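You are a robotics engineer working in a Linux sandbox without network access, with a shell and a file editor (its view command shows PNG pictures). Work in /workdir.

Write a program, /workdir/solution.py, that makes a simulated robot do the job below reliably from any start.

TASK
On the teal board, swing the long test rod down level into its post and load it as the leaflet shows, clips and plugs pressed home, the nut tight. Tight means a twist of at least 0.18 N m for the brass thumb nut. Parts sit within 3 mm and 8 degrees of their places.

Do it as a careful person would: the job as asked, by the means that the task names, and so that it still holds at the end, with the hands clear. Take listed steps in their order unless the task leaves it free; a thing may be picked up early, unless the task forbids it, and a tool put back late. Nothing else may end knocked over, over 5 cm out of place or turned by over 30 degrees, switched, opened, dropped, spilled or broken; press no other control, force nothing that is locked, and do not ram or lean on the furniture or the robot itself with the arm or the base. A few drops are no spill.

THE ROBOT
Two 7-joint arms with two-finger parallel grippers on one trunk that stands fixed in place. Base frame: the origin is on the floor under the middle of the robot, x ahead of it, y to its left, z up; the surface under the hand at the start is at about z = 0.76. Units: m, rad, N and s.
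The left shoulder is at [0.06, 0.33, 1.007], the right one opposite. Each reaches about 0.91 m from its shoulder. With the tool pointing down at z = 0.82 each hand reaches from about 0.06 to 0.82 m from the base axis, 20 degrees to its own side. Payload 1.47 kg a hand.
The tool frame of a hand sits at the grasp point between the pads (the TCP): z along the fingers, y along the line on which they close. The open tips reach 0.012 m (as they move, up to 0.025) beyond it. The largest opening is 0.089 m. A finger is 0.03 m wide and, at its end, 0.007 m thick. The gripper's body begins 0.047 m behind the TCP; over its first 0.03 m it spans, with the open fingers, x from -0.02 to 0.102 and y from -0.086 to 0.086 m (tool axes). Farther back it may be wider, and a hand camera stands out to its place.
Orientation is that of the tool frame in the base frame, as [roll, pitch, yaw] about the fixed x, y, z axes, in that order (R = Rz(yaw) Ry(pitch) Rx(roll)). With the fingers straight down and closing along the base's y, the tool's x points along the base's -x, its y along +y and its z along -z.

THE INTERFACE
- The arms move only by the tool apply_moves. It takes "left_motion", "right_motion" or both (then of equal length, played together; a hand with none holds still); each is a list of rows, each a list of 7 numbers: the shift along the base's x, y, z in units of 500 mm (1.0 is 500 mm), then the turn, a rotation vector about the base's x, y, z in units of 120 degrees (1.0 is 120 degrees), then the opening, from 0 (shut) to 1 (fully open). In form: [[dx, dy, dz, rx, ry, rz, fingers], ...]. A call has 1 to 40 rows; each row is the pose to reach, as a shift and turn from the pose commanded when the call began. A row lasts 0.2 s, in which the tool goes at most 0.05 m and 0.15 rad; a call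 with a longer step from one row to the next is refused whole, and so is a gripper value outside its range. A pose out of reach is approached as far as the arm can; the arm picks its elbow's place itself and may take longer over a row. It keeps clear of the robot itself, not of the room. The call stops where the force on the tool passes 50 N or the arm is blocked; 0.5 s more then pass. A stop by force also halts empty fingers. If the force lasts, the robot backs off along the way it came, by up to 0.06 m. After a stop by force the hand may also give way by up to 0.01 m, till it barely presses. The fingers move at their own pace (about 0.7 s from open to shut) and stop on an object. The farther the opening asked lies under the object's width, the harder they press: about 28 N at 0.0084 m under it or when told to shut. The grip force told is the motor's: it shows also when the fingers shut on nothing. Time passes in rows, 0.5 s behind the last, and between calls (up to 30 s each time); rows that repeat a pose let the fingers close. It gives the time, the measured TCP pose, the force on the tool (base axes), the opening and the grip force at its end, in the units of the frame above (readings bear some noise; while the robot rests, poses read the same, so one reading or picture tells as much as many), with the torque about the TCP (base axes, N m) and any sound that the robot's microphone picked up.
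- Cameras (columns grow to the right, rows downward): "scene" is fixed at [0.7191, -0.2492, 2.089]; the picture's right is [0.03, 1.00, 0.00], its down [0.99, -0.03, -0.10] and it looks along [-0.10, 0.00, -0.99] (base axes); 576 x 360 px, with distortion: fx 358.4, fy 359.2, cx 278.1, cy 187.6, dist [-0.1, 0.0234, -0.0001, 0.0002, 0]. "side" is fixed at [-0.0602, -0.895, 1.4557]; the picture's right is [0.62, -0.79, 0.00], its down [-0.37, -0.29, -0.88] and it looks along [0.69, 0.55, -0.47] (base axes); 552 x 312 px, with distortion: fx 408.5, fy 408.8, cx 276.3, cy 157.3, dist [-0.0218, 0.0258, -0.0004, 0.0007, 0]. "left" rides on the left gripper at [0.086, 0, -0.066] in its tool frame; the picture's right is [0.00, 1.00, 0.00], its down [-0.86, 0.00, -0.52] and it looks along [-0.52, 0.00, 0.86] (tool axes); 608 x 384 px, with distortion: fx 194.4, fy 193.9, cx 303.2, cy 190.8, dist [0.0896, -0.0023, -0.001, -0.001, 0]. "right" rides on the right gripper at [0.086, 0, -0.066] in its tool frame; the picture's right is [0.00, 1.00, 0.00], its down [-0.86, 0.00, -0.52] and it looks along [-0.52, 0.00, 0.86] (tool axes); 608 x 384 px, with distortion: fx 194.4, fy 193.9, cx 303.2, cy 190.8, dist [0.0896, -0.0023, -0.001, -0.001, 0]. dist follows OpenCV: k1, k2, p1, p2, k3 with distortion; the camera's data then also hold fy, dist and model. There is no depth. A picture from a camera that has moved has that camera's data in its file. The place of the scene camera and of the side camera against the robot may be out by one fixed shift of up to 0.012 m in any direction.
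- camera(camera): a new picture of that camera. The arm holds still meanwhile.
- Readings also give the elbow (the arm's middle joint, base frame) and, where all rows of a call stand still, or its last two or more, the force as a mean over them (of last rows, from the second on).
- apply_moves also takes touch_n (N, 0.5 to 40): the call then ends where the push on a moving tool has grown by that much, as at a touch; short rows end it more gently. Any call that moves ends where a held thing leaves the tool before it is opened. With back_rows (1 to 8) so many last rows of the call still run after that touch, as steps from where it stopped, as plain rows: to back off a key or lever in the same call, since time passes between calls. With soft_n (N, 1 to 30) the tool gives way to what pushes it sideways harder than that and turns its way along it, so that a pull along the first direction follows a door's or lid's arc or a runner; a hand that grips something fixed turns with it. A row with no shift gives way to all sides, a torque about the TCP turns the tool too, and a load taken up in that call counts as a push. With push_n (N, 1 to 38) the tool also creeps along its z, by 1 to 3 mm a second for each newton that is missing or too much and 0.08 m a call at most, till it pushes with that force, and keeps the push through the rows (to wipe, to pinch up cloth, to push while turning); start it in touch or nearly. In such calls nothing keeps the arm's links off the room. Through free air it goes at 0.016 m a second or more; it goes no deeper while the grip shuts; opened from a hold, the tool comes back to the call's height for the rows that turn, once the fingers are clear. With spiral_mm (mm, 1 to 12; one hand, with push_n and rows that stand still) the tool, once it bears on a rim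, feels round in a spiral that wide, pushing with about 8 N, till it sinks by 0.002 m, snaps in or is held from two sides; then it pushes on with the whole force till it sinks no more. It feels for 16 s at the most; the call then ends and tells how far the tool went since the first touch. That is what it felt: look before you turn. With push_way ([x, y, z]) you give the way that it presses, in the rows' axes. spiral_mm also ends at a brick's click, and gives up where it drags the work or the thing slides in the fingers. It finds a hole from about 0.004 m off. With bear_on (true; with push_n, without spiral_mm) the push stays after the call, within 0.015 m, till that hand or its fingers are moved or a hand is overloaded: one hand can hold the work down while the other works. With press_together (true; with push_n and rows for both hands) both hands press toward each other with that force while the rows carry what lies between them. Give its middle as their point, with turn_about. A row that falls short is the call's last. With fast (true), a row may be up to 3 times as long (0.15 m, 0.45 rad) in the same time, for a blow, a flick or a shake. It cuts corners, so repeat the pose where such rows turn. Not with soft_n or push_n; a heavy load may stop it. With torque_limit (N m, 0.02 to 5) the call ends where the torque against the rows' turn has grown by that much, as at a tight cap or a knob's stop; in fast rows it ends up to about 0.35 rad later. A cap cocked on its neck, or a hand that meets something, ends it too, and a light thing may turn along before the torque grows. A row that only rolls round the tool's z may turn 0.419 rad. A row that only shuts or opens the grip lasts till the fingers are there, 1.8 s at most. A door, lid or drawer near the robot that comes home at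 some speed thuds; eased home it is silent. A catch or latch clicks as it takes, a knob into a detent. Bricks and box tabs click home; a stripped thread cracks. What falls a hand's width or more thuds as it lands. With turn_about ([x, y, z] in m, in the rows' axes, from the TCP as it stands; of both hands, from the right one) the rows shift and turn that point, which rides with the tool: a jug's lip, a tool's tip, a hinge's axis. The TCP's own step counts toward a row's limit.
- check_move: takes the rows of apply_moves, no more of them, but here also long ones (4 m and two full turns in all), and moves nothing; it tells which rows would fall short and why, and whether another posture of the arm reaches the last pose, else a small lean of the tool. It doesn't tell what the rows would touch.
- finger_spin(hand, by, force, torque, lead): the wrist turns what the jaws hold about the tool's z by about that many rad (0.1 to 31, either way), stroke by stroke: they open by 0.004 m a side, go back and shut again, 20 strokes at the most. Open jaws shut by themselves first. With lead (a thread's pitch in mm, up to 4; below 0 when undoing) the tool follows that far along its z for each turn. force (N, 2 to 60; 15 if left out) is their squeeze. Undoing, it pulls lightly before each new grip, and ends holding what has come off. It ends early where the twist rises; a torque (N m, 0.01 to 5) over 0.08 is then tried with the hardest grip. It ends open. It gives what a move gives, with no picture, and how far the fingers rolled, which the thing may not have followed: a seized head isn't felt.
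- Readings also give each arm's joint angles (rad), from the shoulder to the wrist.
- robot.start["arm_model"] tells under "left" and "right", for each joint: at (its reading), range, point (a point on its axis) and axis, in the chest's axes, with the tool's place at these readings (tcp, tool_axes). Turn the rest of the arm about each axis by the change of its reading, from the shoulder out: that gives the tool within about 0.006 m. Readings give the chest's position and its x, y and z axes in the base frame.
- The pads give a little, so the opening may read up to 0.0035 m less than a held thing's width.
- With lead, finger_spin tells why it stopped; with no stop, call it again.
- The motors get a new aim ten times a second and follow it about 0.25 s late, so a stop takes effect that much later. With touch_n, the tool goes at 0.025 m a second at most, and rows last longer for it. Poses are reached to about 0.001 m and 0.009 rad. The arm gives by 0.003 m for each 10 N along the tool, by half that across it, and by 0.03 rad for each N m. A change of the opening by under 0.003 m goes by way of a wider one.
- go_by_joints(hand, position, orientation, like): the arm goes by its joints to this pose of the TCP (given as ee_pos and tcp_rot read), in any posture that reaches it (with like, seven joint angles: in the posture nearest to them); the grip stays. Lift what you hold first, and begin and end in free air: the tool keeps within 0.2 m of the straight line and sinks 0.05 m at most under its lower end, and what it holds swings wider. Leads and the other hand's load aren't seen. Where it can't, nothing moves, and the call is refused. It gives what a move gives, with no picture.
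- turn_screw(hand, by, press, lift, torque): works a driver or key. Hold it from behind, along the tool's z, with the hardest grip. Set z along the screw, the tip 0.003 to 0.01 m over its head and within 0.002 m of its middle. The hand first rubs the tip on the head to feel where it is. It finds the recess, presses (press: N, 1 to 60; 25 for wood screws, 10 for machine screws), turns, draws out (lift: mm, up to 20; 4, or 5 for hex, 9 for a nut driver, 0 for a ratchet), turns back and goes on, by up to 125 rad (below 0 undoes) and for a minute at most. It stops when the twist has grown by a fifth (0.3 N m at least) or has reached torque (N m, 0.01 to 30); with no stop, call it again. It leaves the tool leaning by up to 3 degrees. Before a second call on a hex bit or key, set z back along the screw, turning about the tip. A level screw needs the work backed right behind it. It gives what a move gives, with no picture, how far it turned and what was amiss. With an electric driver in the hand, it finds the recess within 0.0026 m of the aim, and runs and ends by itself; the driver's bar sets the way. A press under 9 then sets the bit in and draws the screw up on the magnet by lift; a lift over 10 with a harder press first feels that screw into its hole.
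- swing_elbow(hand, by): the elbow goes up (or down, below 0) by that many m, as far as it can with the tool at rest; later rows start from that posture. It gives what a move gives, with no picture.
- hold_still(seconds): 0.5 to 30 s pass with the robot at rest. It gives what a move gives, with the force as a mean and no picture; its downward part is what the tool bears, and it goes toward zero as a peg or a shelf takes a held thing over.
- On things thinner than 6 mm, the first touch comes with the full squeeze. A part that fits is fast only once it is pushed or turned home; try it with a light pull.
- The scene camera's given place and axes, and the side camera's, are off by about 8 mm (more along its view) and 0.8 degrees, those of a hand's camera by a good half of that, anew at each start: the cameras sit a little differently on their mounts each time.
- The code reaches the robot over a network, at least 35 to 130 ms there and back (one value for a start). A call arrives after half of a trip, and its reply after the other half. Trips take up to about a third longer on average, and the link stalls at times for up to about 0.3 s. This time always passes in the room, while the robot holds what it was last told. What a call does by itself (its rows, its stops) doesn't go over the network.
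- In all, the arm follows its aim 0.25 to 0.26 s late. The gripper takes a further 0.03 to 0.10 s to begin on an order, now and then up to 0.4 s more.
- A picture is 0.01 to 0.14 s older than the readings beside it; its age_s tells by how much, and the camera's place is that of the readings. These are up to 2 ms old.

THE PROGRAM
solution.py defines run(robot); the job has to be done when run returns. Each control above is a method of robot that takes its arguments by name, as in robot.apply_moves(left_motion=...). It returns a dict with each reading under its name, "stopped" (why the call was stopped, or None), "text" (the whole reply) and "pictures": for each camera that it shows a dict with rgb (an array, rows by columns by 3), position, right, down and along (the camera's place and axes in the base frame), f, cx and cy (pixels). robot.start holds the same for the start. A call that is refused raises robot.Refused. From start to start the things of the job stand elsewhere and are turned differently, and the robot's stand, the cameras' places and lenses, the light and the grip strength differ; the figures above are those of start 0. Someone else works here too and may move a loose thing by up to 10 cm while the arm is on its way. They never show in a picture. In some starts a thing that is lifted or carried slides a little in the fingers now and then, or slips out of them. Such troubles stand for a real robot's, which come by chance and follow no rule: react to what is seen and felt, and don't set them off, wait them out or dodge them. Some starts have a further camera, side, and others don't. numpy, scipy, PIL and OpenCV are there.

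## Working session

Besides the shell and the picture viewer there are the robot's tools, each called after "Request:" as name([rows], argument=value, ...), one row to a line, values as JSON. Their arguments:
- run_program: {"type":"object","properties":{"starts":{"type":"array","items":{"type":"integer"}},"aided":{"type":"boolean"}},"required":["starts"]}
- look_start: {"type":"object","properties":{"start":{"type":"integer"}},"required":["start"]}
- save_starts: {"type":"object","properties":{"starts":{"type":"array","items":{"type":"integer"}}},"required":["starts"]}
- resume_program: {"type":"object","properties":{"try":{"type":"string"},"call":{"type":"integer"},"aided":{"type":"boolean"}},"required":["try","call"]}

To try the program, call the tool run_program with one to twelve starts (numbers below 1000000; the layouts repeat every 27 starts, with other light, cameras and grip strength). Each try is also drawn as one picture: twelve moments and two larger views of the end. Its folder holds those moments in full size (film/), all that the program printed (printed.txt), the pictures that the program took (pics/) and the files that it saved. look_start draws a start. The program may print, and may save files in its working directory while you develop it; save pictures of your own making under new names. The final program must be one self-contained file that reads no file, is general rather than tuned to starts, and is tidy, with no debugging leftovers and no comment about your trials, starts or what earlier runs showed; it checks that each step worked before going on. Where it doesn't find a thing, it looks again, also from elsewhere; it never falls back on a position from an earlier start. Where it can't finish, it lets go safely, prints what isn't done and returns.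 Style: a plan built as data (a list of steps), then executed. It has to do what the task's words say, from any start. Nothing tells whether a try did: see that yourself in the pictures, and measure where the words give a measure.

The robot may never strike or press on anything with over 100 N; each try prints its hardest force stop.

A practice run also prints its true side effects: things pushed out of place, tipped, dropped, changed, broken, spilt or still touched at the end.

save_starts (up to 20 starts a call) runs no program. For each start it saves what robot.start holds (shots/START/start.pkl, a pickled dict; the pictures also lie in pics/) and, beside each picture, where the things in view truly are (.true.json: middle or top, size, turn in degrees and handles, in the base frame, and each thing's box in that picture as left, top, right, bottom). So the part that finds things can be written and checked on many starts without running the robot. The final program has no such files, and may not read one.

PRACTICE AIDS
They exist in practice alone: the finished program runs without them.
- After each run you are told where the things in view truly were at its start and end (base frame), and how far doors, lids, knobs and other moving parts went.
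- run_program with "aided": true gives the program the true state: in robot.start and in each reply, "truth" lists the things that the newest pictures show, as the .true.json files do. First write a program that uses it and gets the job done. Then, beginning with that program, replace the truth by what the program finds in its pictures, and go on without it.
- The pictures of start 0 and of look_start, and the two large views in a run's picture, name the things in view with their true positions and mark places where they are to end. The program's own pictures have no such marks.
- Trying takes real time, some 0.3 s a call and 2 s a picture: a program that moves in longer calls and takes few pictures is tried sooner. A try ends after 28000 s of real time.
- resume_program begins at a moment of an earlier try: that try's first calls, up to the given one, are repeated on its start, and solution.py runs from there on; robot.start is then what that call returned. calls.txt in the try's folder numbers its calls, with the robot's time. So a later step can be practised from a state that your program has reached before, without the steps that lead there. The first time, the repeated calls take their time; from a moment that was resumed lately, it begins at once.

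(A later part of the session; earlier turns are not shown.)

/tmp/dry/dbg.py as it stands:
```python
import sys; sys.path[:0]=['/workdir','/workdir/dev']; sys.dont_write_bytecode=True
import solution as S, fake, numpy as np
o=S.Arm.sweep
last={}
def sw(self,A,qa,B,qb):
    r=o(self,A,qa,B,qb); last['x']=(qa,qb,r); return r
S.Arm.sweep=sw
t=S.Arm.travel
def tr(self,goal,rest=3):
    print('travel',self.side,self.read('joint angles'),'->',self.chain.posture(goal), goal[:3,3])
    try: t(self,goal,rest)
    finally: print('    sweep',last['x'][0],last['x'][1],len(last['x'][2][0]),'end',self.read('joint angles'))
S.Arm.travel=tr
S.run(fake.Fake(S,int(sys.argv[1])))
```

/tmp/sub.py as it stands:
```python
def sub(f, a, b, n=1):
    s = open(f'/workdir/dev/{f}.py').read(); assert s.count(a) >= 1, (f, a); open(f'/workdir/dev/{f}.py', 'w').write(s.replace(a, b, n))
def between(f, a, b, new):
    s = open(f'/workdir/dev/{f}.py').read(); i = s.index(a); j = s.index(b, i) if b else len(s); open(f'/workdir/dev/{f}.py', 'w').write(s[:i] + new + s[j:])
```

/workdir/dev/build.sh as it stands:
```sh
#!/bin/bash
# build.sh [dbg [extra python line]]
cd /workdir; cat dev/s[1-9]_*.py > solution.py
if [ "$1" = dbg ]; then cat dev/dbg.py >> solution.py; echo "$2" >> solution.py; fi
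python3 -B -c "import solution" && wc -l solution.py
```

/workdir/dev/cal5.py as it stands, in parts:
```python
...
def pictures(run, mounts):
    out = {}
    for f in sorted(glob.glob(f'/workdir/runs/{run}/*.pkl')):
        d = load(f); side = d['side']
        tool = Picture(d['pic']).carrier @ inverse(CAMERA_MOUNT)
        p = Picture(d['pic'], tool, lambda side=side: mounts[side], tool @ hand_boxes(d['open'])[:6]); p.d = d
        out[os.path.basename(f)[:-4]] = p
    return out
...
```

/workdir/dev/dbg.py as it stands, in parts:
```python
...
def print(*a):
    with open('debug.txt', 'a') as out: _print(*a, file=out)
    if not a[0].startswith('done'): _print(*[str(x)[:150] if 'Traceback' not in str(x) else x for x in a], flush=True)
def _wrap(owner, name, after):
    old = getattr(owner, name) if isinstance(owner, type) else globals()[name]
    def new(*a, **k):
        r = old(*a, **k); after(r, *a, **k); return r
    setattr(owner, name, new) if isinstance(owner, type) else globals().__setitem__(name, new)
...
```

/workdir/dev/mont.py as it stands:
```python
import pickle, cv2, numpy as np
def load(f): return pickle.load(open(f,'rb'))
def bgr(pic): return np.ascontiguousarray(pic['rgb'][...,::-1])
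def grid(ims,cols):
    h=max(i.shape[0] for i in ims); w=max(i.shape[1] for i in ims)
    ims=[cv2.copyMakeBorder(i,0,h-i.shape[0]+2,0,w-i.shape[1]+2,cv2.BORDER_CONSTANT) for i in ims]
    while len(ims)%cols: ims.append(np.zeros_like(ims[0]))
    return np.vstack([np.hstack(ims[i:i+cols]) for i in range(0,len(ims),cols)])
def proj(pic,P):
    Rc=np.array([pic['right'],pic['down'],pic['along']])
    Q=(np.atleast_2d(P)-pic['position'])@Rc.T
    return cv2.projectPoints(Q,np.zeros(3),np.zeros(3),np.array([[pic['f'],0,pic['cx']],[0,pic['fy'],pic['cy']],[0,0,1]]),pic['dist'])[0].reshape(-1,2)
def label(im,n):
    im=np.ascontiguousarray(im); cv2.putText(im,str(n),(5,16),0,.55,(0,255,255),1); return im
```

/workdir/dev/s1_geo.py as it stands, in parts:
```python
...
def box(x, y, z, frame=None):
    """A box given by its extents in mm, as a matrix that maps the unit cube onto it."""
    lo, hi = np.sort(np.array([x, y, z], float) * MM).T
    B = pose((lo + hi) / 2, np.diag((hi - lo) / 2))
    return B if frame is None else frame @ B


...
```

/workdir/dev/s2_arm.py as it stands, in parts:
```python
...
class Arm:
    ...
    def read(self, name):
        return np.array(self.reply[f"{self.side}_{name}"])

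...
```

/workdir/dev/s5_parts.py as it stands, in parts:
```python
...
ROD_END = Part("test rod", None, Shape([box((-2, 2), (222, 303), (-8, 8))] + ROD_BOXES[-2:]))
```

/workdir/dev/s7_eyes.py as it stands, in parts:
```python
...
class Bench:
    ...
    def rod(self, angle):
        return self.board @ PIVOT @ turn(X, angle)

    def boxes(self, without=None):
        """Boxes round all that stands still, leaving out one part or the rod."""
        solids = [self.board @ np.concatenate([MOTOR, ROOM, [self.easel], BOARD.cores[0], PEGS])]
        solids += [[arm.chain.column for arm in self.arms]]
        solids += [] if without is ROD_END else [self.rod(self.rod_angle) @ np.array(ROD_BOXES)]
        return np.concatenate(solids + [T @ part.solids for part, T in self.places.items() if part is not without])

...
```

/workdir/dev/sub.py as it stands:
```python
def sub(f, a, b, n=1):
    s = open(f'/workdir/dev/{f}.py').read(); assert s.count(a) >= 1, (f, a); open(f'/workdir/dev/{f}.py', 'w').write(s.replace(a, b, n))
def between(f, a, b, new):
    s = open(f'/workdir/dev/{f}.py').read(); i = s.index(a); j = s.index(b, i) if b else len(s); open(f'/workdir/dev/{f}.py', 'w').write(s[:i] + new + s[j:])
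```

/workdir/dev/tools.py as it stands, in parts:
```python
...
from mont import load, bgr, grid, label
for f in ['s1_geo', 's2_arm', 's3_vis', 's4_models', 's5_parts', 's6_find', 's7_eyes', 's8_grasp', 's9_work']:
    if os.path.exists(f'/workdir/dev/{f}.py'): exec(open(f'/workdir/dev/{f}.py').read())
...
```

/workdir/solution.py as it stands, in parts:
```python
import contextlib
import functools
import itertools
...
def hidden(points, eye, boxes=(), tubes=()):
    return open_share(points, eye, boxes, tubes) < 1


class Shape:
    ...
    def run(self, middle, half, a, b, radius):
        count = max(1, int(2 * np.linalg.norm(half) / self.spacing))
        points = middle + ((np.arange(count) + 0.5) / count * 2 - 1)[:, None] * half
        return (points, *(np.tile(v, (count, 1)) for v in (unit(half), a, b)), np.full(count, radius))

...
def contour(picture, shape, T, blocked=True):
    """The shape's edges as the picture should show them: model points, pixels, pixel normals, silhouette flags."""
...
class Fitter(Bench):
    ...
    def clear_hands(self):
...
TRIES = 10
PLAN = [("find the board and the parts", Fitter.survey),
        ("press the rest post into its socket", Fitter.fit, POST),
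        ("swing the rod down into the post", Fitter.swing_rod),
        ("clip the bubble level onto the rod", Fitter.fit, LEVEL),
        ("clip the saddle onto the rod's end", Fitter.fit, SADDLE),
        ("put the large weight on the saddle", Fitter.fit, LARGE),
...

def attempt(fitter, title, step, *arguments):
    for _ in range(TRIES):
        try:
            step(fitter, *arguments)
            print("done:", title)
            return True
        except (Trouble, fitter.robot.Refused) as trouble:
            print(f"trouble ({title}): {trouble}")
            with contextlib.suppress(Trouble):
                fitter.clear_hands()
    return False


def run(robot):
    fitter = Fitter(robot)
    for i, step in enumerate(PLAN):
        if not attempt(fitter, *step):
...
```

```bash
cd /workdir; for f in s4_models s7_eyes s8_grasp s9_work; do cp dev/$f.py dev/rake_$f.txt; done; cp dev/old_s8_024.txt dev/s8_grasp.py; cp dev/old_s9_024.txt dev/s9_work.py; cat > /tmp/e.py <<'E'
exec(open('/workdir/dev/sub.py').read())
sub('s4_models', "GAP = box((110, 180), (-200, -60), (760, 800))\n", "")
sub('s7_eyes', '''    def boxes(self, *without):
        """Boxes round all that stands still, leaving out some parts or the rod."""''', '''    def boxes(self, without=None):
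        """Boxes round all that stands still, leaving out one part or the rod."""''')
sub('s7_eyes', "solids += [] if ROD_END in without else", "solids += [] if without is ROD_END else")
sub('s7_eyes', "if part not in without])", "if part is not without])")
s = open('/workdir/dev/dbg.py').read(); s = s[:s.index("_wrap(None, 'plan_rake'")]; open('/workdir/dev/dbg.py', 'w').write(s)
E
python3 /tmp/e.py; dev/build.sh; cat dev/s3_vis.py
```

```text
2079 solution.py

# ---------------------------------------------------------------- models and pictures

def tube(diameter, along, axis=2, at=(0, 0, 0)):
    """A cylinder along one axis (sizes in mm), as a matrix that maps the unit cylinder onto it."""
    R = np.roll(np.eye(3), 2 - axis, axis=1)
    centre = np.array(at, float) + R[:, 2] * np.mean(along)
    return pose(centre * MM, R * [diameter, diameter, abs(along[1] - along[0])] * MM / 2)


def open_share(points, eye, boxes=(), tubes=()):
    """How much of the line from the eye to each point is free before it meets a solid (1 if all of it)."""
    share = np.ones(len(points))
    for solids, is_round in ((boxes, False), (tubes, True)):
        if len(solids) == 0 or len(points) == 0:
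            continue
        into = np.linalg.inv(solids)
        start = points @ into[:, :3, :3].swapaxes(1, 2) + into[:, None, :3, 3]
        way = (eye - points) @ into[:, :3, :3].swapaxes(1, 2)
        way = np.where(np.abs(way) < 1e-9, 1e-9, way)
        middle, half = -start / way, 1 / np.abs(way)
        if is_round:
            a = (way[..., :2] ** 2).sum(-1)
            mid = -(start[..., :2] * way[..., :2]).sum(-1) / a
            square = mid ** 2 - ((start[..., :2] ** 2).sum(-1) - 1) / a
            middle[..., :2] = mid[..., None]
            half[..., :2] = np.where(square > 0, np.sqrt(np.abs(square)), -1)[..., None]
        enter, leave = (middle - half).max(-1), (middle + half).min(-1)
        share = np.minimum(share, np.where(np.maximum(enter, 0) < np.minimum(leave, 1), 1 - leave, 1).min(0))
    return share


def hidden(points, eye, boxes=(), tubes=()):
    return open_share(points, eye, boxes, tubes) < 1


class Shape:
    """A thing made of boxes and cylinders, with the edges that a camera can see on it."""

    def __init__(self, boxes=(), tubes=(), loops=(), rounding=0.0, spacing=1.5):
        self.boxes, self.tubes = np.reshape(boxes, (-1, 4, 4)), np.reshape(tubes, (-1, 4, 4))
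        self.rounding, self.spacing = rounding * MM, spacing * MM
        edges = [edge for B in self.boxes for edge in self.box_edges(B)]
        edges += [self.ring(C, end, False) for C in self.tubes for end in (-1, 1)]
        edges += [edge for kind, M in loops for edge in (
            [self.ring(M, 1, True)] if kind == "ring" else self.face_edges(M))]
        points, tangents, a, b, radii = map(np.concatenate, zip(*edges))
        step = radii[:, None] + 0.2 * MM
        left, right, beyond = (self.contains(points + step * way) for way in (a - 0.5 * b, b - 0.5 * a, a + b))
        real = (left == right) | beyond | ((a * b).sum(1) > 0.9)
        self.points, self.tangents, self.face_a, self.face_b, self.radii = (v[real] for v in (points, tangents, a, b, radii))
        self.cores = [self.shrunk(S, by) for S, by in ((self.boxes, 0.3 * self.rounding + 5e-5), (self.tubes, 5e-5))]
        outer = self.points + unit(self.face_a + self.face_b) * self.radii[:, None]
        self.hull = outer[::2]

    def contains(self, points):
        return np.any([np.abs(apply(np.linalg.inv(B), points)).max(1) < 1 for B in self.boxes] + [np.zeros(len(points), bool)], 0)

    @staticmethod
    def shrunk(solids, by):
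        out = solids.copy()
        out[:, :3, :3] *= 1 - by / np.linalg.norm(solids[:, :3, :3], axis=1, keepdims=True)
        return out

    def run(self, middle, half, a, b, radius):
        count = max(1, int(2 * np.linalg.norm(half) / self.spacing))
        points = middle + ((np.arange(count) + 0.5) / count * 2 - 1)[:, None] * half
        return (points, *(np.tile(v, (count, 1)) for v in (unit(half), a, b)), np.full(count, radius))

    def box_edges(self, B):
        axes, r = unit(B[:3, :3].T), self.rounding
        halves = B[:3, :3].T - r * axes
        return [self.run(B[:3, 3] + s * halves[i - 1] + t * halves[i - 2], halves[i], s * axes[i - 1], t * axes[i - 2], r)
                for i in range(3) for s in (-1, 1) for t in (-1, 1)]

    def face_edges(self, B):
        up = unit(B[:3, 2])
        return [self.run(B[:3, 3] + B[:3, 2] + s * B[:3, 1 - i], B[:3, i], up, up, 0.0) for i in range(2) for s in (-1, 1)]

    def ring(self, C, end, flat):
        count = int(2 * np.pi * np.linalg.norm(C[:3, 0]) / self.spacing)
        angles = np.arange(count) * 2 * np.pi / count
        out = np.outer(np.cos(angles), C[:3, 0]) + np.outer(np.sin(angles), C[:3, 1])
        up = np.tile(unit(C[:3, 2]) * end, (count, 1))
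        return C[:3, 3] + end * C[:3, 2] + out, np.cross(up, unit(out)), up, up if flat else unit(out), np.zeros(count)

    def outline(self, eye):
        """Visible edge points, their tangents and outward normals, and which of them lie on the silhouette."""
        view = unit(eye - self.points)
        a, b = (view * self.face_a).sum(1), (view * self.face_b).sum(1)
        out = unit(np.cross(self.tangents, view) + 1e-9)
        bisector = unit(self.face_a + self.face_b)
        out *= np.where((out * bisector).sum(1) < 0, -1, 1)[:, None]
        rim = np.minimum(a, b) < 0.05
        points = self.points + np.where(rim[:, None], out, bisector) * self.radii[:, None]
        keep = np.maximum(a, b) > 0.05
        found = [(points[keep], self.tangents[keep], out[keep], rim[keep], np.where(rim[:, None], out, bisector)[keep])]
        for C in self.tubes:
            x, y, _ = apply(np.linalg.inv(C), eye)
            for s in (-1, 1) if np.hypot(x, y) > 1.2 else ():
                angle = np.arctan2(y, x) + s * np.arccos(1 / np.hypot(x, y))
                side = C[:3, 0] * np.cos(angle) + C[:3, 1] * np.sin(angle)
                points, tangents, out, _, _ = self.run(C[:3, 3] + side, C[:3, 2], unit(side), side, 0.0)
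                found.append((points, tangents, out, np.ones(len(points), bool), out))
        points, tangents, out, rim, lift = map(np.concatenate, zip(*found))
        seen = ~hidden(points + lift * 0.25 * MM, eye, *self.cores)
        points, tangents, out, rim = points[seen], tangents[seen], out[seen], rim[seen]
        beyond = points + out * 0.7 * MM
        rim &= ~hidden(beyond, 2 * beyond - eye, *self.cores)
        return points, tangents, out, rim


class Picture:
    """A camera picture; `carrier @ mount()` is the camera's pose (x right, y down, z along the view)."""

    def __init__(self, data, carrier=None, mount=None):
        self.rgb = np.asarray(data["rgb"])[..., :3].astype(np.float32)
        given = pose(data["position"], axes_from(data["along"], np.array(data["down"])))
        self.carrier = given if carrier is None else carrier
        self.mount = mount or (lambda: np.eye(4))
        self.focal = np.float32([data["f"], data.get("fy", data["f"])])
        self.centre = np.float32([data["cx"], data["cy"]])
        self.lens = np.float32(data.get("dist", np.zeros(5)))
        self.tones = cv2.GaussianBlur(np.sqrt(self.rgb + 6) * 16, (0, 0), 0.6)
        self.furnish([], [])

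    def furnish(self, blockers, known):
        """Say which boxes may hide things in this picture, and which (shape, pose) pairs explain edges in it."""
        self.blockers, self.known, self.layers = np.reshape(blockers, (-1, 4, 4)), known, {}

    @property
    def camera(self):
        return self.carrier @ self.mount()

    @property
    def eye(self):
        return self.camera[:3, 3]

    def pixels(self, local):
        """Pixel positions of points given in the camera's frame."""
        x, y = np.moveaxis(np.clip(local[..., :2] / np.maximum(local[..., 2:], 1e-3), -2.5, 2.5), -1, 0)
        k1, k2, p1, p2, k3 = self.lens
        r = x * x + y * y
        radial = 1 + r * (k1 + r * (k2 + r * k3))
        bent = [x * radial + 2 * p1 * x * y + p2 * (r + 2 * x * x), y * radial + p1 * (r + 2 * y * y) + 2 * p2 * x * y]
        return np.stack(bent, -1) * self.focal + self.centre

    def project(self, points):
        return self.pixels(apply(inverse(self.camera), points))

    def rays(self, pixels):
        K = np.array([[self.focal[0], 0, self.centre[0]], [0, self.focal[1], self.centre[1]], [0, 0, 1]], float)
        stop = (cv2.TERM_CRITERIA_COUNT, 20, 0)
        flat = cv2.undistortPointsIter(np.reshape(pixels, (-1, 1, 2)).astype(float), K, self.lens, None, None, stop)[:, 0]
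        return unit(np.c_[flat, np.ones(len(flat))]) @ self.camera[:3, :3].T

    def inside(self, pixels, border=3):
        return ((pixels > border) & (pixels < np.array(self.rgb.shape[1::-1]) - 1 - border)).all(-1)

    def sees(self, points):
        return self.inside(self.project(points)) & ~hidden(points, self.eye, self.blockers)


def sample(image, pixels):
    """Values of an image at an array of pixel positions."""
    flat = np.reshape(pixels, (-1, 2)).astype(np.float32)
    padded = np.resize(flat, (len(flat) // 1000 + 1, 1000, 2))
    values = cv2.remap(image, padded, None, cv2.INTER_LINEAR, borderMode=cv2.BORDER_REPLICATE)
    return values.reshape(-1, *image.shape[2:])[:len(flat)].reshape(np.shape(pixels)[:-1] + image.shape[2:])


def contour(picture, shape, T, blocked=True):
    """The shape's edges as the picture should show them: model points, pixels, pixel normals, silhouette flags."""
    local = inverse(picture.camera) @ T
    points, tangents, out, rim = shape.outline(inverse(local)[:3, 3])
    at = picture.pixels(apply(local, points))
    along = picture.pixels(apply(local, points + tangents * MM)) - at
    normals = unit(along[:, ::-1] * [1, -1] + 1e-9)
    outward = ((picture.pixels(apply(local, points + out * MM)) - at) * normals).sum(1)
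    normals *= np.where(outward < 0, -1, 1)[:, None]
    keep = picture.inside(at) & (np.linalg.norm(along, axis=1) > 0.3 * np.abs(outward))
    if blocked:
        keep &= ~hidden(apply(T, points), picture.eye, picture.blockers)
    return points[keep], at[keep], normals[keep], rim[keep]


def find_edges(image, at, normals, reach):
    """Along each normal, the offset (pixels) and strength of the likeliest edge within reach."""
    step = max(0.5, reach / 12)
    offsets = np.arange(-np.ceil(reach / step) - 2, np.ceil(reach / step) + 3) * step
    grid = at[:, None] + offsets[None, :, None] * normals[:, None]
    across = normals[:, None, ::-1] * [1, -1]
    values = sum(sample(image, grid + s * across) for s in (-1, 0, 1)).reshape(len(at), len(offsets), -1) / 3
    slope = np.linalg.norm(values[:, 2:] - values[:, :-2], axis=2) / (2 * step)
    before, here, after = slope[:, :-2], slope[:, 1:-1], slope[:, 2:]
    peaks = np.where((here >= before) & (here > after), here, 0)
    best = np.argmax(np.sqrt(peaks) * np.exp(-(offsets[2:-2] / reach) ** 2), 1)
    rows = np.arange(len(at))
    a, b, c = before[rows, best], here[rows, best], after[rows, best]
    return offsets[2:-2][best] + step * np.clip(0.5 * (a - c) / (a - 2 * b + c - 1e-6), -1, 1), peaks[rows, best]


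def align(views, place, spread, reaches, layer=None):
    """Fit parameters so that model edges fall on picture edges.

    views: (picture, shape) pairs. place(x, i): pose of view i's shape in its camera's frame.
    spread: prior standard deviations of x about zero. layer: a colour mask to follow instead of the tones.
    """
    x, spread = np.zeros(len(spread)), np.asarray(spread, float)
    for reach in reaches:
        rows, misses, weights = [], [], []
        for i, (picture, shape) in enumerate(views):
            local = place(x, i)
            points, at, normals, rim = contour(picture, shape, picture.camera @ local, not getattr(shape, "own", False))
            if layer:
                points, at, normals, rim = points[rim], at[rim], normals[rim], rim[rim]
            if len(points) < 4:
                continue
            miss, strength = find_edges(layer(picture) * 100 if layer else picture.tones, at, normals, reach)
            moved = picture.pixels(np.array([apply(place(x + d, i), points) for d in np.eye(len(x)) * 1e-5]))
            rows.append(((moved - at) * normals).sum(2).T / 1e-5)
            misses.append(miss)
            weights.append(np.clip(strength / 8, 0, 1) ** 2 * np.where(rim, 1, 0.5))
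        if not rows:
            break
        J, miss, weight = np.vstack(rows), np.concatenate(misses), np.concatenate(weights)
        change = np.zeros(len(x))
        for scale in (1.0, 0.5, 0.3, 0.2):
            w = weight / (1 + ((miss - J @ change) / max(0.35, reach * scale)) ** 2) / max(1.0, reach / 2) ** 2
            change = np.linalg.solve(J.T * w @ J + np.diag(spread ** -2.0), J.T @ (w * miss) - x / spread ** 2)
        x = x + change
    return x


def ramp(values, low, high):
    return np.clip((values - low) / (high - low), 0, 1)


def per_picture(compute):
    """Keep what a function of a picture has worked out with that picture."""
    def kept(picture, *arguments):
        if (compute, arguments) not in picture.layers:
            picture.layers[compute, arguments] = compute(picture, *arguments)
        return picture.layers[compute, arguments]
    return kept


@per_picture
def colours(picture):
    """Hue (degrees), saturation and brightness of a picture, balanced so that its light greys are neutral and near 1."""
    rgb = cv2.GaussianBlur(picture.rgb, (0, 0), 0.7)
    flat = rgb[::4, ::4].reshape(-1, 3)
    greys = flat[(np.ptp(flat, axis=1) < 0.22 * flat.max(1)) & (flat.max(1) < 250)]
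    greys = greys[greys.sum(1) >= np.median(greys.sum(1))] if len(greys) > 50 else flat
    hsv = cv2.cvtColor((rgb / (np.median(greys, axis=0) + 1)).astype(np.float32), cv2.COLOR_RGB2HSV)
    hsv[..., 1] *= hsv[..., 2] / (hsv[..., 2] + 0.04)
    return np.moveaxis(hsv, -1, 0)


def tint(saturation, *bands):
    """A layer that is near 1 where a picture has at least this saturation and a hue in one of the (middle, spread) bands."""
    @per_picture
    def layer(picture):
        h, s, _ = colours(picture)
        hues = [ramp(np.abs((h - hue + 180) % 360 - 180), 1.4 * spread, 0.8 * spread) for hue, spread in bands]
        return np.max(hues, axis=0) * ramp(s, 0.6 * saturation, 1.3 * saturation)
    return layer


@per_picture
def slate(picture):
    """A layer that is near 1 where a picture is dark grey."""
    _, s, v = colours(picture)
    return ramp(s, 0.3, 0.18) * ramp(v, 0.85, 0.6)


TEAL, RED, GREEN, BLUE = tint(0.25, (185, 17)), tint(0.32, (1, 11)), tint(0.26, (137, 20)), tint(0.42, (218, 13))
BRASS, ORANGE_AND_LIME = tint(0.32, (49, 12)), tint(0.4, (25, 9), (78, 13))
```

```bash
cd /workdir; cat dev/s6_find.py
```

```text
# ---------------------------------------------------------------- finding parts in pictures

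SIDES = np.array([turn(axis, angle)[:3, :3] for axis, angle in ((X, 0), (X, 90), (Y, 90), (X, 180))])
TABLE_AREA = (-0.18, 0.33), (-0.52, 0.54)


@per_picture
def depths(picture):
    """For each pixel, how far the camera can see (along its axis) before one of the blockers."""
    rows, columns = np.array(picture.rgb.shape[:2]) // 4
    rays = picture.rays(np.dstack(np.meshgrid(np.arange(columns), np.arange(rows))) * 4 + 1.5)
    far = np.concatenate([open_share(picture.eye + some, picture.eye, picture.blockers) for some in np.array_split(rays, 12)])
    far *= rays @ picture.camera[:3, 2]
    far = cv2.resize(np.float32(far).reshape(rows, columns), picture.rgb.shape[1::-1], interpolation=cv2.INTER_NEAREST)
    return cv2.copyMakeBorder(far[2:-2, 2:-2], 2, 2, 2, 2, cv2.BORDER_CONSTANT, value=0)


def gradients(image):
    return (cv2.Sobel(image, cv2.CV_32F, 1 - i, i, scale=1 / 8) for i in (0, 1))


@per_picture
def strange_edges(picture):
    """The edges that nothing known explains, as strength times (cos, sin) of twice their direction. Soft shadows don't count."""
    gx, gy = gradients(picture.tones)
    doubled = np.dstack([(gx * gx - gy * gy).sum(2), 2 * (gx * gy).sum(2)])
    power = np.hypot(doubled[..., 0], doubled[..., 1]) + 1e-6
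    slope = np.sqrt(power)
    noise = 1.5 * np.median(slope)
    strength = ramp(slope, noise, noise + 5) * ramp(slope / cv2.dilate(slope, np.ones((3, 3))), 0.55, 0.9)
    blurred = np.sqrt(sum((g * g).sum(2) for g in gradients(cv2.GaussianBlur(picture.tones, (0, 0), 2))))
    strength *= ramp(blurred / slope, 0.85, 0.65)
    for shape, T in picture.known:
        _, at, normals, _ = contour(picture, shape, T)
        along = normals[:, ::-1] * [1, -1] * 0.6 * shape.spacing * picture.focal[0] / np.linalg.norm(picture.eye - T[:3, 3] - shape.points.mean(0))
        cv2.polylines(strength, np.int32(np.round(np.stack([at - along, at + along], 1))), False, 0, 2)
    return doubled * (strength / power)[..., None]


@per_picture
def edge_field(picture, blur):
    field = cv2.GaussianBlur(strange_edges(picture), (0, 0), blur) * (1.5 * blur)
    return field / np.maximum(np.hypot(field[..., :1], field[..., 1:]), 1)


@per_picture
def clutter(picture):
    """A layer that is high at strange edges of things darker or lighter than what lies around them."""
    brightness = colours(picture)[2]
    around = cv2.medianBlur(np.uint8(np.clip(brightness, 0, 2) * 120), 31) / np.float32(120)
    unlike = cv2.dilate(ramp(np.abs(np.log((brightness + 0.03) / (around + 0.03))), 0.15, 0.4), np.ones((3, 3)))
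    return np.hypot(*np.moveaxis(strange_edges(picture), -1, 0)) * unlike * (depths(picture) > 0.08)


@functools.lru_cache(None)
def outlines(part, count=96):
    """Directions all round a part, and for each so many of its visible edge points, their steps and silhouette flags."""
    k = np.arange(500) + 0.5
    z = 1 - k / 250
    directions = np.c_[np.sqrt(1 - z * z) * np.cos(2.4 * k), np.sqrt(1 - z * z) * np.sin(2.4 * k), z]
    table = []
    for direction in directions:
        points, tangents, out, rim = part.shape.outline(part.middle + 0.17 * direction)
        steps = tangents * np.sign((np.cross(tangents, direction) * out).sum(1, keepdims=True))
        picks = np.int32((np.arange(count) + 0.5) * len(points) / count)
        table.append(np.c_[points, steps * part.shape.spacing * len(points) / count, rim][picks])
    return np.float32(directions), np.float32(table)


def support(picture, edges, local, blur, colour=None):
    """For each camera-frame pose with its table of edges: the length (pixels) that the picture bears out, and that in view."""
    turned = np.float32(local[:, :3, :3].swapaxes(1, 2))
    points, steps, rim = edges[..., :3] @ turned + np.float32(local[:, None, :3, 3]), edges[..., 3:6] @ turned, edges[..., 6]
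    at, depth = picture.pixels(points), np.maximum(points[..., 2], 1e-3)
    ny, nx = (s * (steps[..., i] - points[..., i] / depth * steps[..., 2]) / depth * picture.focal[i] for i, s in ((0, 1), (1, -1)))
    length = np.hypot(nx, ny) + 1e-6
    nx, ny = nx / length, ny / length
    length *= (sample(depths(picture), at) > depth - 0.004) * (0.6 + 0.4 * rim)
    field = sample(edge_field(picture, blur), at)
    found = field[..., 0] * (nx * nx - ny * ny) + field[..., 1] * 2 * nx * ny
    if colour:
        paint, reach = cv2.GaussianBlur(colour(picture), (0, 0), 0.7 * blur), np.stack([nx, ny], -1) * (1 + blur)
        found = 0.6 * found + 0.8 * rim * (sample(paint, at - reach) - sample(paint, at + reach))
    return (found * length).sum(1), length.sum(1)


def match(pictures, part, poses, tolerance, stride=1):
    """How well the pictures show a part in each of these poses: a score, and the share of its edges that they bear out."""
    directions, table = outlines(part)
    found, length = np.zeros(len(poses)), np.zeros(len(poses))
    for picture in pictures:
        local = inverse(picture.camera) @ poses
        middles = local[:, :3, :3] @ part.middle + local[:, :3, 3]
        seen = np.nonzero(picture.inside(picture.pixels(middles), -20) & (middles[:, 2] > 0.02))[0]
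        if len(seen):
            blur = max(1.0, round(tolerance * picture.focal[0] / np.median(middles[seen, 2]) * 2) / 2)
            for some in np.array_split(seen, len(seen) // 1500 + 1):
                facing = np.argmax(np.float32(-middles[some, None] @ local[some, :3, :3])[:, 0] @ directions.T, 1)
                got = support(picture, table[facing, ::stride], local[some], min(blur, 6.0), part.colour)
                found[some] += got[0] * stride
                length[some] += got[1] * stride
    return found - 0.25 * length, found / (length + 20)


def ground(board, points):
    """The height of the table, the board or the stand's plate under each point."""
    x, y = np.moveaxis(apply(inverse(board), points)[..., :2], -1, 0)
    return TABLE + 0.012 * ((abs(x) < 0.14) & (abs(y) < 0.33)) + 0.006 * ((abs(x - 0.035) < 0.075) & (abs(y) < 0.195))


def stirred(part, poses, twists):
    """Poses of a part, moved by twists[:, :3] and turned about its middle by twists[:, 3:]."""
    out = np.tile(np.eye(4), (len(twists), 1, 1))
    out[:, :3, :3] = Rotation.from_rotvec(twists[:, 3:]).as_matrix() @ poses[..., :3, :3]
    out[:, :3, 3] = poses[..., :3, 3] + twists[:, :3] + (poses[..., :3, :3] - out[:, :3, :3]) @ part.middle
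    return out


def resting(part, board, poses):
    """Poses of a part, raised or lowered till it touches the ground."""
    out = poses.copy()
    for some in np.array_split(out, len(out) // 2000 + 1):
        hull = part.shape.hull[::len(part.shape.hull) // 60] @ some[:, :3, :3].swapaxes(1, 2) + some[:, None, :3, 3]
        some[:, 2, 3] += (ground(board, hull) - hull[..., 2]).max(1)
    return out


def likely_spots(pictures, part, board, area, taken):
    """The points in an area of the board's frame where the pictures show most of a part's colour, or of strange edges."""
    cell = 0.004
    x, y = np.meshgrid(*(np.arange(*span, cell) for span in area))
    points = apply(board, np.dstack([x, y, 0 * x]))
    points[..., 2] = ground(board, points) + 0.011
    votes, views = np.zeros(x.shape), np.full(x.shape, 0.3)
    for picture in pictures:
        local = apply(inverse(picture.camera), points)
        at, depth = picture.pixels(local), np.maximum(local[..., 2], 1e-3)
        weight = (sample(depths(picture), at) > depth) * (depth > 0.02) * np.minimum(1, 0.3 / depth) ** 2
        shown = weight * sample(cv2.blur((part.colour or clutter)(picture), (3, 3)), at)
        shown, weight = (cv2.GaussianBlur(layer, (0, 0), 0.007 / cell) for layer in (shown, weight))
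        votes += np.sqrt(shown * weight)
        views += weight
    heat = (votes / views) ** 2
    for middle in taken:
        heat[np.linalg.norm((points - middle) * [1, 1, 0.5], axis=2) < 0.023] = 0
    warm = heat > max(0.002, (0.3 if part.colour else 0.05) * heat.max())
    return points[warm][np.argsort(-heat[warm])][:1000]


def distinct(part, poses, scores, count, size):
    """The best poses, no two of them alike within about this size (m)."""
    order = np.argsort(-scores)[:30 * count]
    length = poses[order, :3, 0] * (not part.is_round)
    marks = np.c_[poses[order, :3, :3] @ part.middle + poses[order, :3, 3], 0.015 * poses[order, :3, 2],
                  0.008 * (length[:, :, None] * length[:, None]).reshape(-1, 9)]
    kept = []
    while len(order) and len(kept) < count:
        kept.append(order[0])
        far = np.linalg.norm(marks - marks[0], axis=1) > size
        order, marks = order[far], marks[far]
    return poses[kept]


def climb(pictures, part, poses, vary):
    """The few best poses that ever finer random trials reach from these; vary(poses, twists) makes the trials."""
    rng = np.random.default_rng(0)
    for tolerance, keep, trials in ((3.0, 60, 60), (2.2, 24, 100), (1.4, 10, 200), (0.9, 6, 0)):
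        scores = match(pictures, part, poses, tolerance * MM, 2 if tolerance > 2 else 1)[0]
        poses = distinct(part, poses, scores, keep, 0.003 + tolerance * MM)
        if trials:
            poses = np.repeat(poses, trials, 0)
            sizes = tolerance * MM * rng.choice([0, 0.4, 1], (len(poses), 1), p=[0.05, 0.45, 0.5])
            poses = vary(poses, rng.normal(size=(len(poses), 6)) * sizes * [1, 1, 1, 50, 50, 50])
    return poses


def search(pictures, part, board, spots):
    """The poses in which a part may lie on the ground near the spots, the likeliest first."""
    rng = np.random.default_rng(0)
    count = np.clip(60 * len(spots), 8000, 20000 if part.colour else 60000)
    yaws = Rotation.from_euler("z", rng.uniform(0, 2 * np.pi, (count, 1))).as_matrix()
    poses = np.tile(np.eye(4), (count, 1, 1))
    poses[:, :3, :3] = yaws @ SIDES[rng.choice(4, count, p=[0.4, 0.35, 0.2, 0.05])]
    poses[:, :3, 3] = np.resize(spots, (count, 3)) - poses[:, :3, :3] @ part.middle
    leans = rng.normal(size=(count, 3)) * rng.choice([0, 0.45], (count, 1), p=[0.6, 0.4])

    def vary(poses, twists):
        twists[::2, 3:5] = 0
        return resting(part, board, stirred(part, poses, twists))
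    return climb(pictures, part, resting(part, board, stirred(part, poses, np.c_[rng.normal(0, 0.003, (count, 3)), leans])), vary)


def sharpen(pictures, part, T, spread=(0.002,) * 3 + (0.1,) * 3, axes=np.eye(3)):
    """A part's pose, fitted closely to the edges in the pictures; spread: how free it is along and about the axes."""
    def moved(x):
        return nudged(T @ pose(part.middle), np.r_[axes @ x[:3], axes @ x[3:]]) @ pose(-part.middle)
    return moved(align([(p, part.shape) for p in pictures], lambda x, i: inverse(pictures[i].camera) @ moved(x), spread, (3, 2, 1.5, 1.5)))


def flattened(pictures, part, board, T):
    """The pose in which a part lies flat on the ground, if T is nearly that; else None."""
    k = 2 if part.is_round else np.argmax(np.abs(T[2, :3]))
    lean = np.cross(T[:3, k] * np.sign(T[2, k]), Z)
    flat = resting(part, board, stirred(part, T, np.r_[0, 0, 0, lean][None]))[0]
    if np.linalg.norm(lean) > 0.13 or part.differ(flat, T)[0] > 0.004:
        return None
    return sharpen(pictures, part, flat, (0.002, 0.002, 1e-6, 1e-6, 1e-6, 0.1))


def in_seat(pictures, part, board, heights):
    """The pose of a part that stands squarely over its seat, at whichever of these heights the pictures show best."""
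    poses = np.array([shifted(board @ part.seat, height * Z) for height in heights])
    T = poses[np.argmax(match(pictures, part, poses, 0.8 * MM)[0])]
    close = sharpen(pictures, part, T, (0.0005, 0.0005) + (1e-6,) * 4)
    return close if part.differ(close, T)[0] < 0.002 else T


def best_fit(pictures, part, board, spots, guess):
    """The pose of a part, on the ground near the spots or anywhere near the guess, that close pictures show best."""
    twists = np.random.default_rng(0).normal(size=(3000, 6)) * np.linspace(0, 1, 3000)[:, None] * ([0.007] * 3 + [0.25] * 3)
    poses = list(climb(pictures, part, stirred(part, guess, twists), functools.partial(stirred, part))[:1])
    poses += list(search(pictures, part, board, spots)[:3]) if len(spots) else []
    poses = [sharpen(pictures, part, T) for T in poses]
    best = poses[np.argmax(match(pictures, part, np.array(poses), 0.6 * MM)[0])]
    poses.append(sharpen(pictures, part, part.overturned(best)))
    flat = [T for T in (flattened(pictures, part, board, T) for T in poses) if T is not None]
    if np.linalg.norm((best - board @ part.seat)[:2] @ np.r_[part.middle, 1]) < 0.01:
        flat.append(in_seat(pictures, part, board, np.arange(0, part.entry, 0.5 * MM)))
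    scores = match(pictures, part, np.array(flat + poses), 0.6 * MM)[0]
    scores[:len(flat)] *= 1.12
    sunk = (resting(part, board, np.array(flat + poses)) - np.array(flat + poses))[:, 2, 3] > 0.004
    return (flat + poses)[np.argmax(scores - 0.4 * np.abs(scores) * sunk)]


def label_on_top(pictures, part, T):
    """A weight's pose, turned over if need be so that its top is the face with the white print."""
    radius, height = part.shape.hull[:, [0, 2]].max(0)
    angles, radii = np.meshgrid(np.radians(np.arange(0, 360, 3)), np.arange(0.0055, radius - 0.0012, 0.0005))
    ring = np.dstack([radii * np.cos(angles), radii * np.sin(angles), np.full(radii.shape, height)])
    prints = []
    for S, picture in itertools.product((T, part.overturned(T)), pictures):
        points = apply(S, ring)
        if unit(picture.eye - points[0, 0]) @ S[:3, 2] > 0.35 and picture.sees(points.reshape(-1, 3)).mean() > 0.9:
            strokes = ndimage.white_tophat(np.log(sample(picture.rgb.min(2), picture.project(points)) + 10), (13, 1))
            prints.append((ndimage.uniform_filter(strokes, (6, 12), mode="wrap").max(), S))
    contrast, S = max(prints, key=lambda found: found[0], default=(1.0, T if T[2, 2] > 0 else part.overturned(T)))
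    return S if contrast > 0.25 else part.overturned(S)


def fit_in_hand(picture, part, expected):
    """The pose of a part that may have slid between the pads since it had the expected one.

    One picture hardly tells depth, so the part is taken to sink the way it hangs, or else to slide across the view.
    """
    pads, middle = picture.carrier[:3, 1], apply(expected, part.middle)
    across = unit(np.cross(pads, middle - picture.eye))
    slide, most = (unit(Z - pads * pads[2]), 0.003) if abs(across[2]) > 0.3 else (across, 0.015)
    axes = np.column_stack([slide, pads, np.cross(slide, pads)])

    def merit(poses, tolerance):
        middles = poses[:, :3] @ np.r_[part.middle, 1]
        odds = 1 - np.sqrt(np.linalg.norm(middles - middle, axis=1))
        return match([picture], part, poses, tolerance)[0] * np.linalg.norm(middles - picture.eye, axis=1) * odds
    poses = np.array([shifted(expected, slide * s) for s in np.arange(-0.015, most, 0.5 * MM)])
    starts = [expected, *distinct(part, poses, merit(poses, 0.8 * MM), 3, 0.003)]
    poses = np.array([sharpen([picture], part, T, (0.002,) + (1e-6,) * 5, axes) for T in starts])
    return poses[np.argmax(merit(poses, 0.6 * MM))]


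def shown(picture, part, T):
    """How clearly a picture shows a part in a pose: about 1 if it is plainly there, under 0.5 if it isn't."""
    return match([picture], part, T[None], 0.8 * MM)[1][0] / (0.72 if part.colour else 0.41)
```

```bash
cd /workdir; cat > /tmp/e.py <<'E'
exec(open('/workdir/dev/sub.py').read())
sub('s3_vis', 'def contour(picture, shape, T, blocked=True):', 'def contour(picture, shape, T):')
sub('s3_vis', '''    if blocked:
        keep &= ~hidden(''', '''    keep &= ~hidden(''')
sub('s3_vis', ', not getattr(shape, "own", False))', ')')
sub('s1_geo', 'import contextlib\n', '''"""Sets up the torque test stand on the teal board as its leaflet shows.

The hand cameras find the board and the loose parts by fitting models of them to the edges in the pictures. Grasps and
paths are planned among boxes that stand for the kit and the things round it. PLAN, at the end, lists the steps.
"""
import contextlib
''')
between('s9_work', 'def attempt(', 'def run(', '''def attempt(fitter, title, step, *arguments):
    """Try a step till it works, putting down whatever is held after each failure; returns whether it did work."""
    setbacks = (Trouble, fitter.robot.Refused, ValueError)
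    for _ in range(TRIES):
        try:
            step(fitter, *arguments)
            print("done:", title)
            return True
        except setbacks as trouble:
            print(f"trouble ({title}): {trouble}")
            with contextlib.suppress(*setbacks):
                fitter.clear_hands()
    return False


''')
E
python3 /tmp/e.py; dev/build.sh; python3 - <<'E'
import ast, re, collections
src = open('/workdir/solution.py').read(); t = ast.parse(src)
words = collections.Counter(re.findall(r'[A-Za-z_]\w*', src))
names = set()
for n in ast.walk(t):
    if isinstance(n, (ast.FunctionDef, ast.ClassDef)): names.add(n.name)
    if isinstance(n, ast.Name) and isinstance(n.ctx, ast.Store): names.add(n.id)
    if isinstance(n, ast.Attribute) and isinstance(n.ctx, ast.Store): names.add(n.attr)
    if isinstance(n, ast.arg): names.add(n.arg)
print('once:', sorted(n for n in names if words[n] == 1))
# unused locals / args per function
for f in ast.walk(t):
    if isinstance(f, ast.FunctionDef):
        loads = {n.id for n in ast.walk(f) if isinstance(n, ast.Name) and isinstance(n.ctx, ast.Load)}
        st = {n.id for n in ast.walk(f) if isinstance(n, ast.Name) and isinstance(n.ctx, ast.Store)} | {a.arg for a in f.args.args}
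        u = st - loads - {'_', 'self'}
        if u: print(f.name, u)
attrs_st = {n.attr for n in ast.walk(t) if isinstance(n, ast.Attribute) and isinstance(n.ctx, ast.Store)}
attrs_ld = {n.attr for n in ast.walk(t) if isinstance(n, ast.Attribute) and isinstance(n.ctx, ast.Load)}
print('attrs never read', attrs_st - attrs_ld)
L = [len(l) for l in src.splitlines()]; print('long lines', sum(l > 120 for l in L), sum(l > 130 for l in L), sum(l > 140 for l in L), max(L))
print([l for l in src.splitlines() if '#' in l])
E
```

```text
2085 solution.py
once: ['PARTS']
rating {'yaws'}
attrs never read set()
long lines 65 17 3 148
['# ---------------------------------------------------------------- poses and boxes', '# ---------------------------------------------------------------- the robot', '# ---------------------------------------------------------------- models and pictures', "# ---------------------------------------------------------------- the kit (mm; board frame: origin under the board's middle, on the floor)", '# ---------------------------------------------------------------- finding parts in pictures', '# ---------------------------------------------------------------- finding the board', '# ---------------------------------------------------------------- looking at the bench', '# ---------------------------------------------------------------- choosing grasps', '# ---------------------------------------------------------------- doing the work']
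```

```bash
cd /workdir; head -12 dev/tools.py | cut -c1-200; head -5 dev/data.py | cut -c1-200; awk 'length > 128 {print FILENAME": "FNR": "$0}' dev/s[1-9]_*.py
```

```text
import sys, pickle, numpy as np, cv2, types, glob, os
sys.path.insert(0, '/workdir/dev')
from mont import load, bgr, grid, label
for f in ['s1_geo', 's2_arm', 's3_vis', 's4_models', 's5_parts', 's6_find', 's7_eyes', 's8_grasp', 's9_work']:
    if os.path.exists(f'/workdir/dev/{f}.py'): exec(open(f'/workdir/dev/{f}.py').read())
def draw(pic, items, centre=None, size=None, zoom=2, gamma=.75, flip=True):
    h, w = pic.rgb.shape[:2]
    if centre is None: c = np.array([(w - 1) / 2, (h - 1) / 2]); size = (w, h)
    else: c = pic.project(np.array(centre))
    s = -1 if flip else 1
    W, H = int(size[0] * zoom), int(size[1] * zoom)
    M = np.array([[s * zoom, 0, (W - 1) / 2 - s * zoom * c[0]], [0, s * zoom, (H - 1) / 2 - s * zoom * c[1]]])
exec(open('/workdir/dev/tools.py').read())
NAMES = {'forked rest post': POST, 'clip-on bubble level': LEVEL, 'weight saddle': SADDLE, 'large test weight': LARGE, 'medium test weight': MEDIUM,
         'small test weight': SMALL, 'brass thumb nut': NUT, 'power link plug': PLUG}
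TRUE = {v: k for k, v in NAMES.items()}
np.set_printoptions(precision=2, suppress=True, linewidth=200)
dev/s2_arm.py: 245:         ways = [Z, -T[:3, 2], unit(Z - T[:3, 2] - 1.5 * X), unit(0.3 * Z - X), unit(2 * Z + Y), unit(2 * Z - Y), unit(2 * Z + X)]
dev/s3_vis.py: 57:         return np.any([np.abs(apply(np.linalg.inv(B), points)).max(1) < 1 for B in self.boxes] + [np.zeros(len(points), bool)], 0)
dev/s4_models.py: 2: # ---------------------------------------------------------------- the kit (mm; board frame: origin under the board's middle, on the floor)
dev/s4_models.py: 28: MOTOR = [box((27, 66), (-172, -93), (778, 912)), box((8, 30), (-145, -125), (847, 867)), box((-12, 75), (-192, -160), (778, 785)),
dev/s6_find.py: 26:     """The edges that nothing known explains, as strength times (cos, sin) of twice their direction. Soft shadows don't count."""
dev/s6_find.py: 37:         along = normals[:, ::-1] * [1, -1] * 0.6 * shape.spacing * picture.focal[0] / np.linalg.norm(picture.eye - T[:3, 3] - shape.points.mean(0))
dev/s6_find.py: 77:     ny, nx = (s * (steps[..., i] - points[..., i] / depth * steps[..., 2]) / depth * picture.focal[i] for i, s in ((0, 1), (1, -1)))
dev/s6_find.py: 192:     return climb(pictures, part, resting(part, board, stirred(part, poses, np.c_[rng.normal(0, 0.003, (count, 3)), leans])), vary)
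dev/s6_find.py: 199:     return moved(align([(p, part.shape) for p in pictures], lambda x, i: inverse(pictures[i].camera) @ moved(x), spread, (3, 2, 1.5, 1.5)))
dev/s7_eyes.py: 44:         dark, light = (np.float32(PRINT.points[::2] + s * inwards) @ local[:, :3, :3].swapaxes(1, 2) + local[:, None, :3, 3] for s in (1, -1))
dev/s7_eyes.py: 53:     return planar(best, align(views, lambda x, i: inverse(views[i][0].camera) @ board @ planar(best, x), [0.005, 0.005, 0.05], (3, 2, 1.5)))
dev/s7_eyes.py: 124:         grid = np.array(list(itertools.product(range(0, 360, 20), (-30, -15, 0, 15, 30, 50, 70), (4, 16, 30), (1, 1.25, 1.6, 2.1))))
dev/s7_eyes.py: 216:             area = [np.clip(c, low, high) + np.array([-0.15, 0.15]) for c, (low, high) in zip(apply(inverse(self.board), near), area)]
dev/s7_eyes.py: 269:             return 8 * (ways[:, 2] - 0.7) ** 2 + 6 * np.maximum(0, ways @ unit(first.eye - middle) - 0.55) + 10 * np.abs(ways @ edge_on)
dev/s8_grasp.py: 86:     return [(grip(241, yaw, 0), 0) for yaw in (-90, 90)] + [(grip(207, yaw, lean), OVER_POST) for yaw in (-90, 90) for lean in leans]
dev/s8_grasp.py: 95:     """For each tool pose, the cost of what stands near the hand as it comes in along the ways; over `hit` where it would hit."""
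dev/s8_grasp.py: 134:     rise_first, rise_last = tools[:, :3, 2] @ start[2, :3], (np.unique(goals[:, 2, :3].round(3), axis=0) @ tools[:, :3, 2].T).min(0)
dev/s8_grasp.py: 251:     solids = np.array([np.r_[T @ mine, shifted(arm.chain.link_boxes((there or [q])[0])[:2], -node)] for there, node in zip(found, nodes)])
dev/s8_grasp.py: 286:             there, onward = ([shifted(T, grid[c]) for c in downhill(field, cell)[1:-1]] for field, T in zip(fields, turning[[0, -1]]))
dev/s8_grasp.py: 302:     stops = [(T, q) for T, q in zip(stops, map(arm.chain.posture, stops)) if q is not None and arm.clearance(T, q, boxes) > MARGIN]
dev/s9_work.py: 63:         heights = itertools.takewhile(lambda h: gaps(shifted(hand, h * Z), boxes).min() >= least, np.arange(0.006, most + MM, 0.004))
dev/s9_work.py: 137:         options = [(cost + lean_cost((stop @ inverse(arm.hold.T))[2, 2]), [shifted(stop, 0.012 * Z) @ inverse(arm.hold.T)]) for cost, stop in stops]
dev/s9_work.py: 266:         arm, (tool,) = choose(self.arms, [(0.0, [pose(first) @ attitude(yaw)]) for yaw in range(0, 360, 15)], width, self.boxes(NUT))
dev/s9_work.py: 271:             arm.reply = self.robot.finger_spin(hand=arm.side, by=8 if tight else 20, force=15, torque=NUT_TORQUE, lead=NUT_PITCH)
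```

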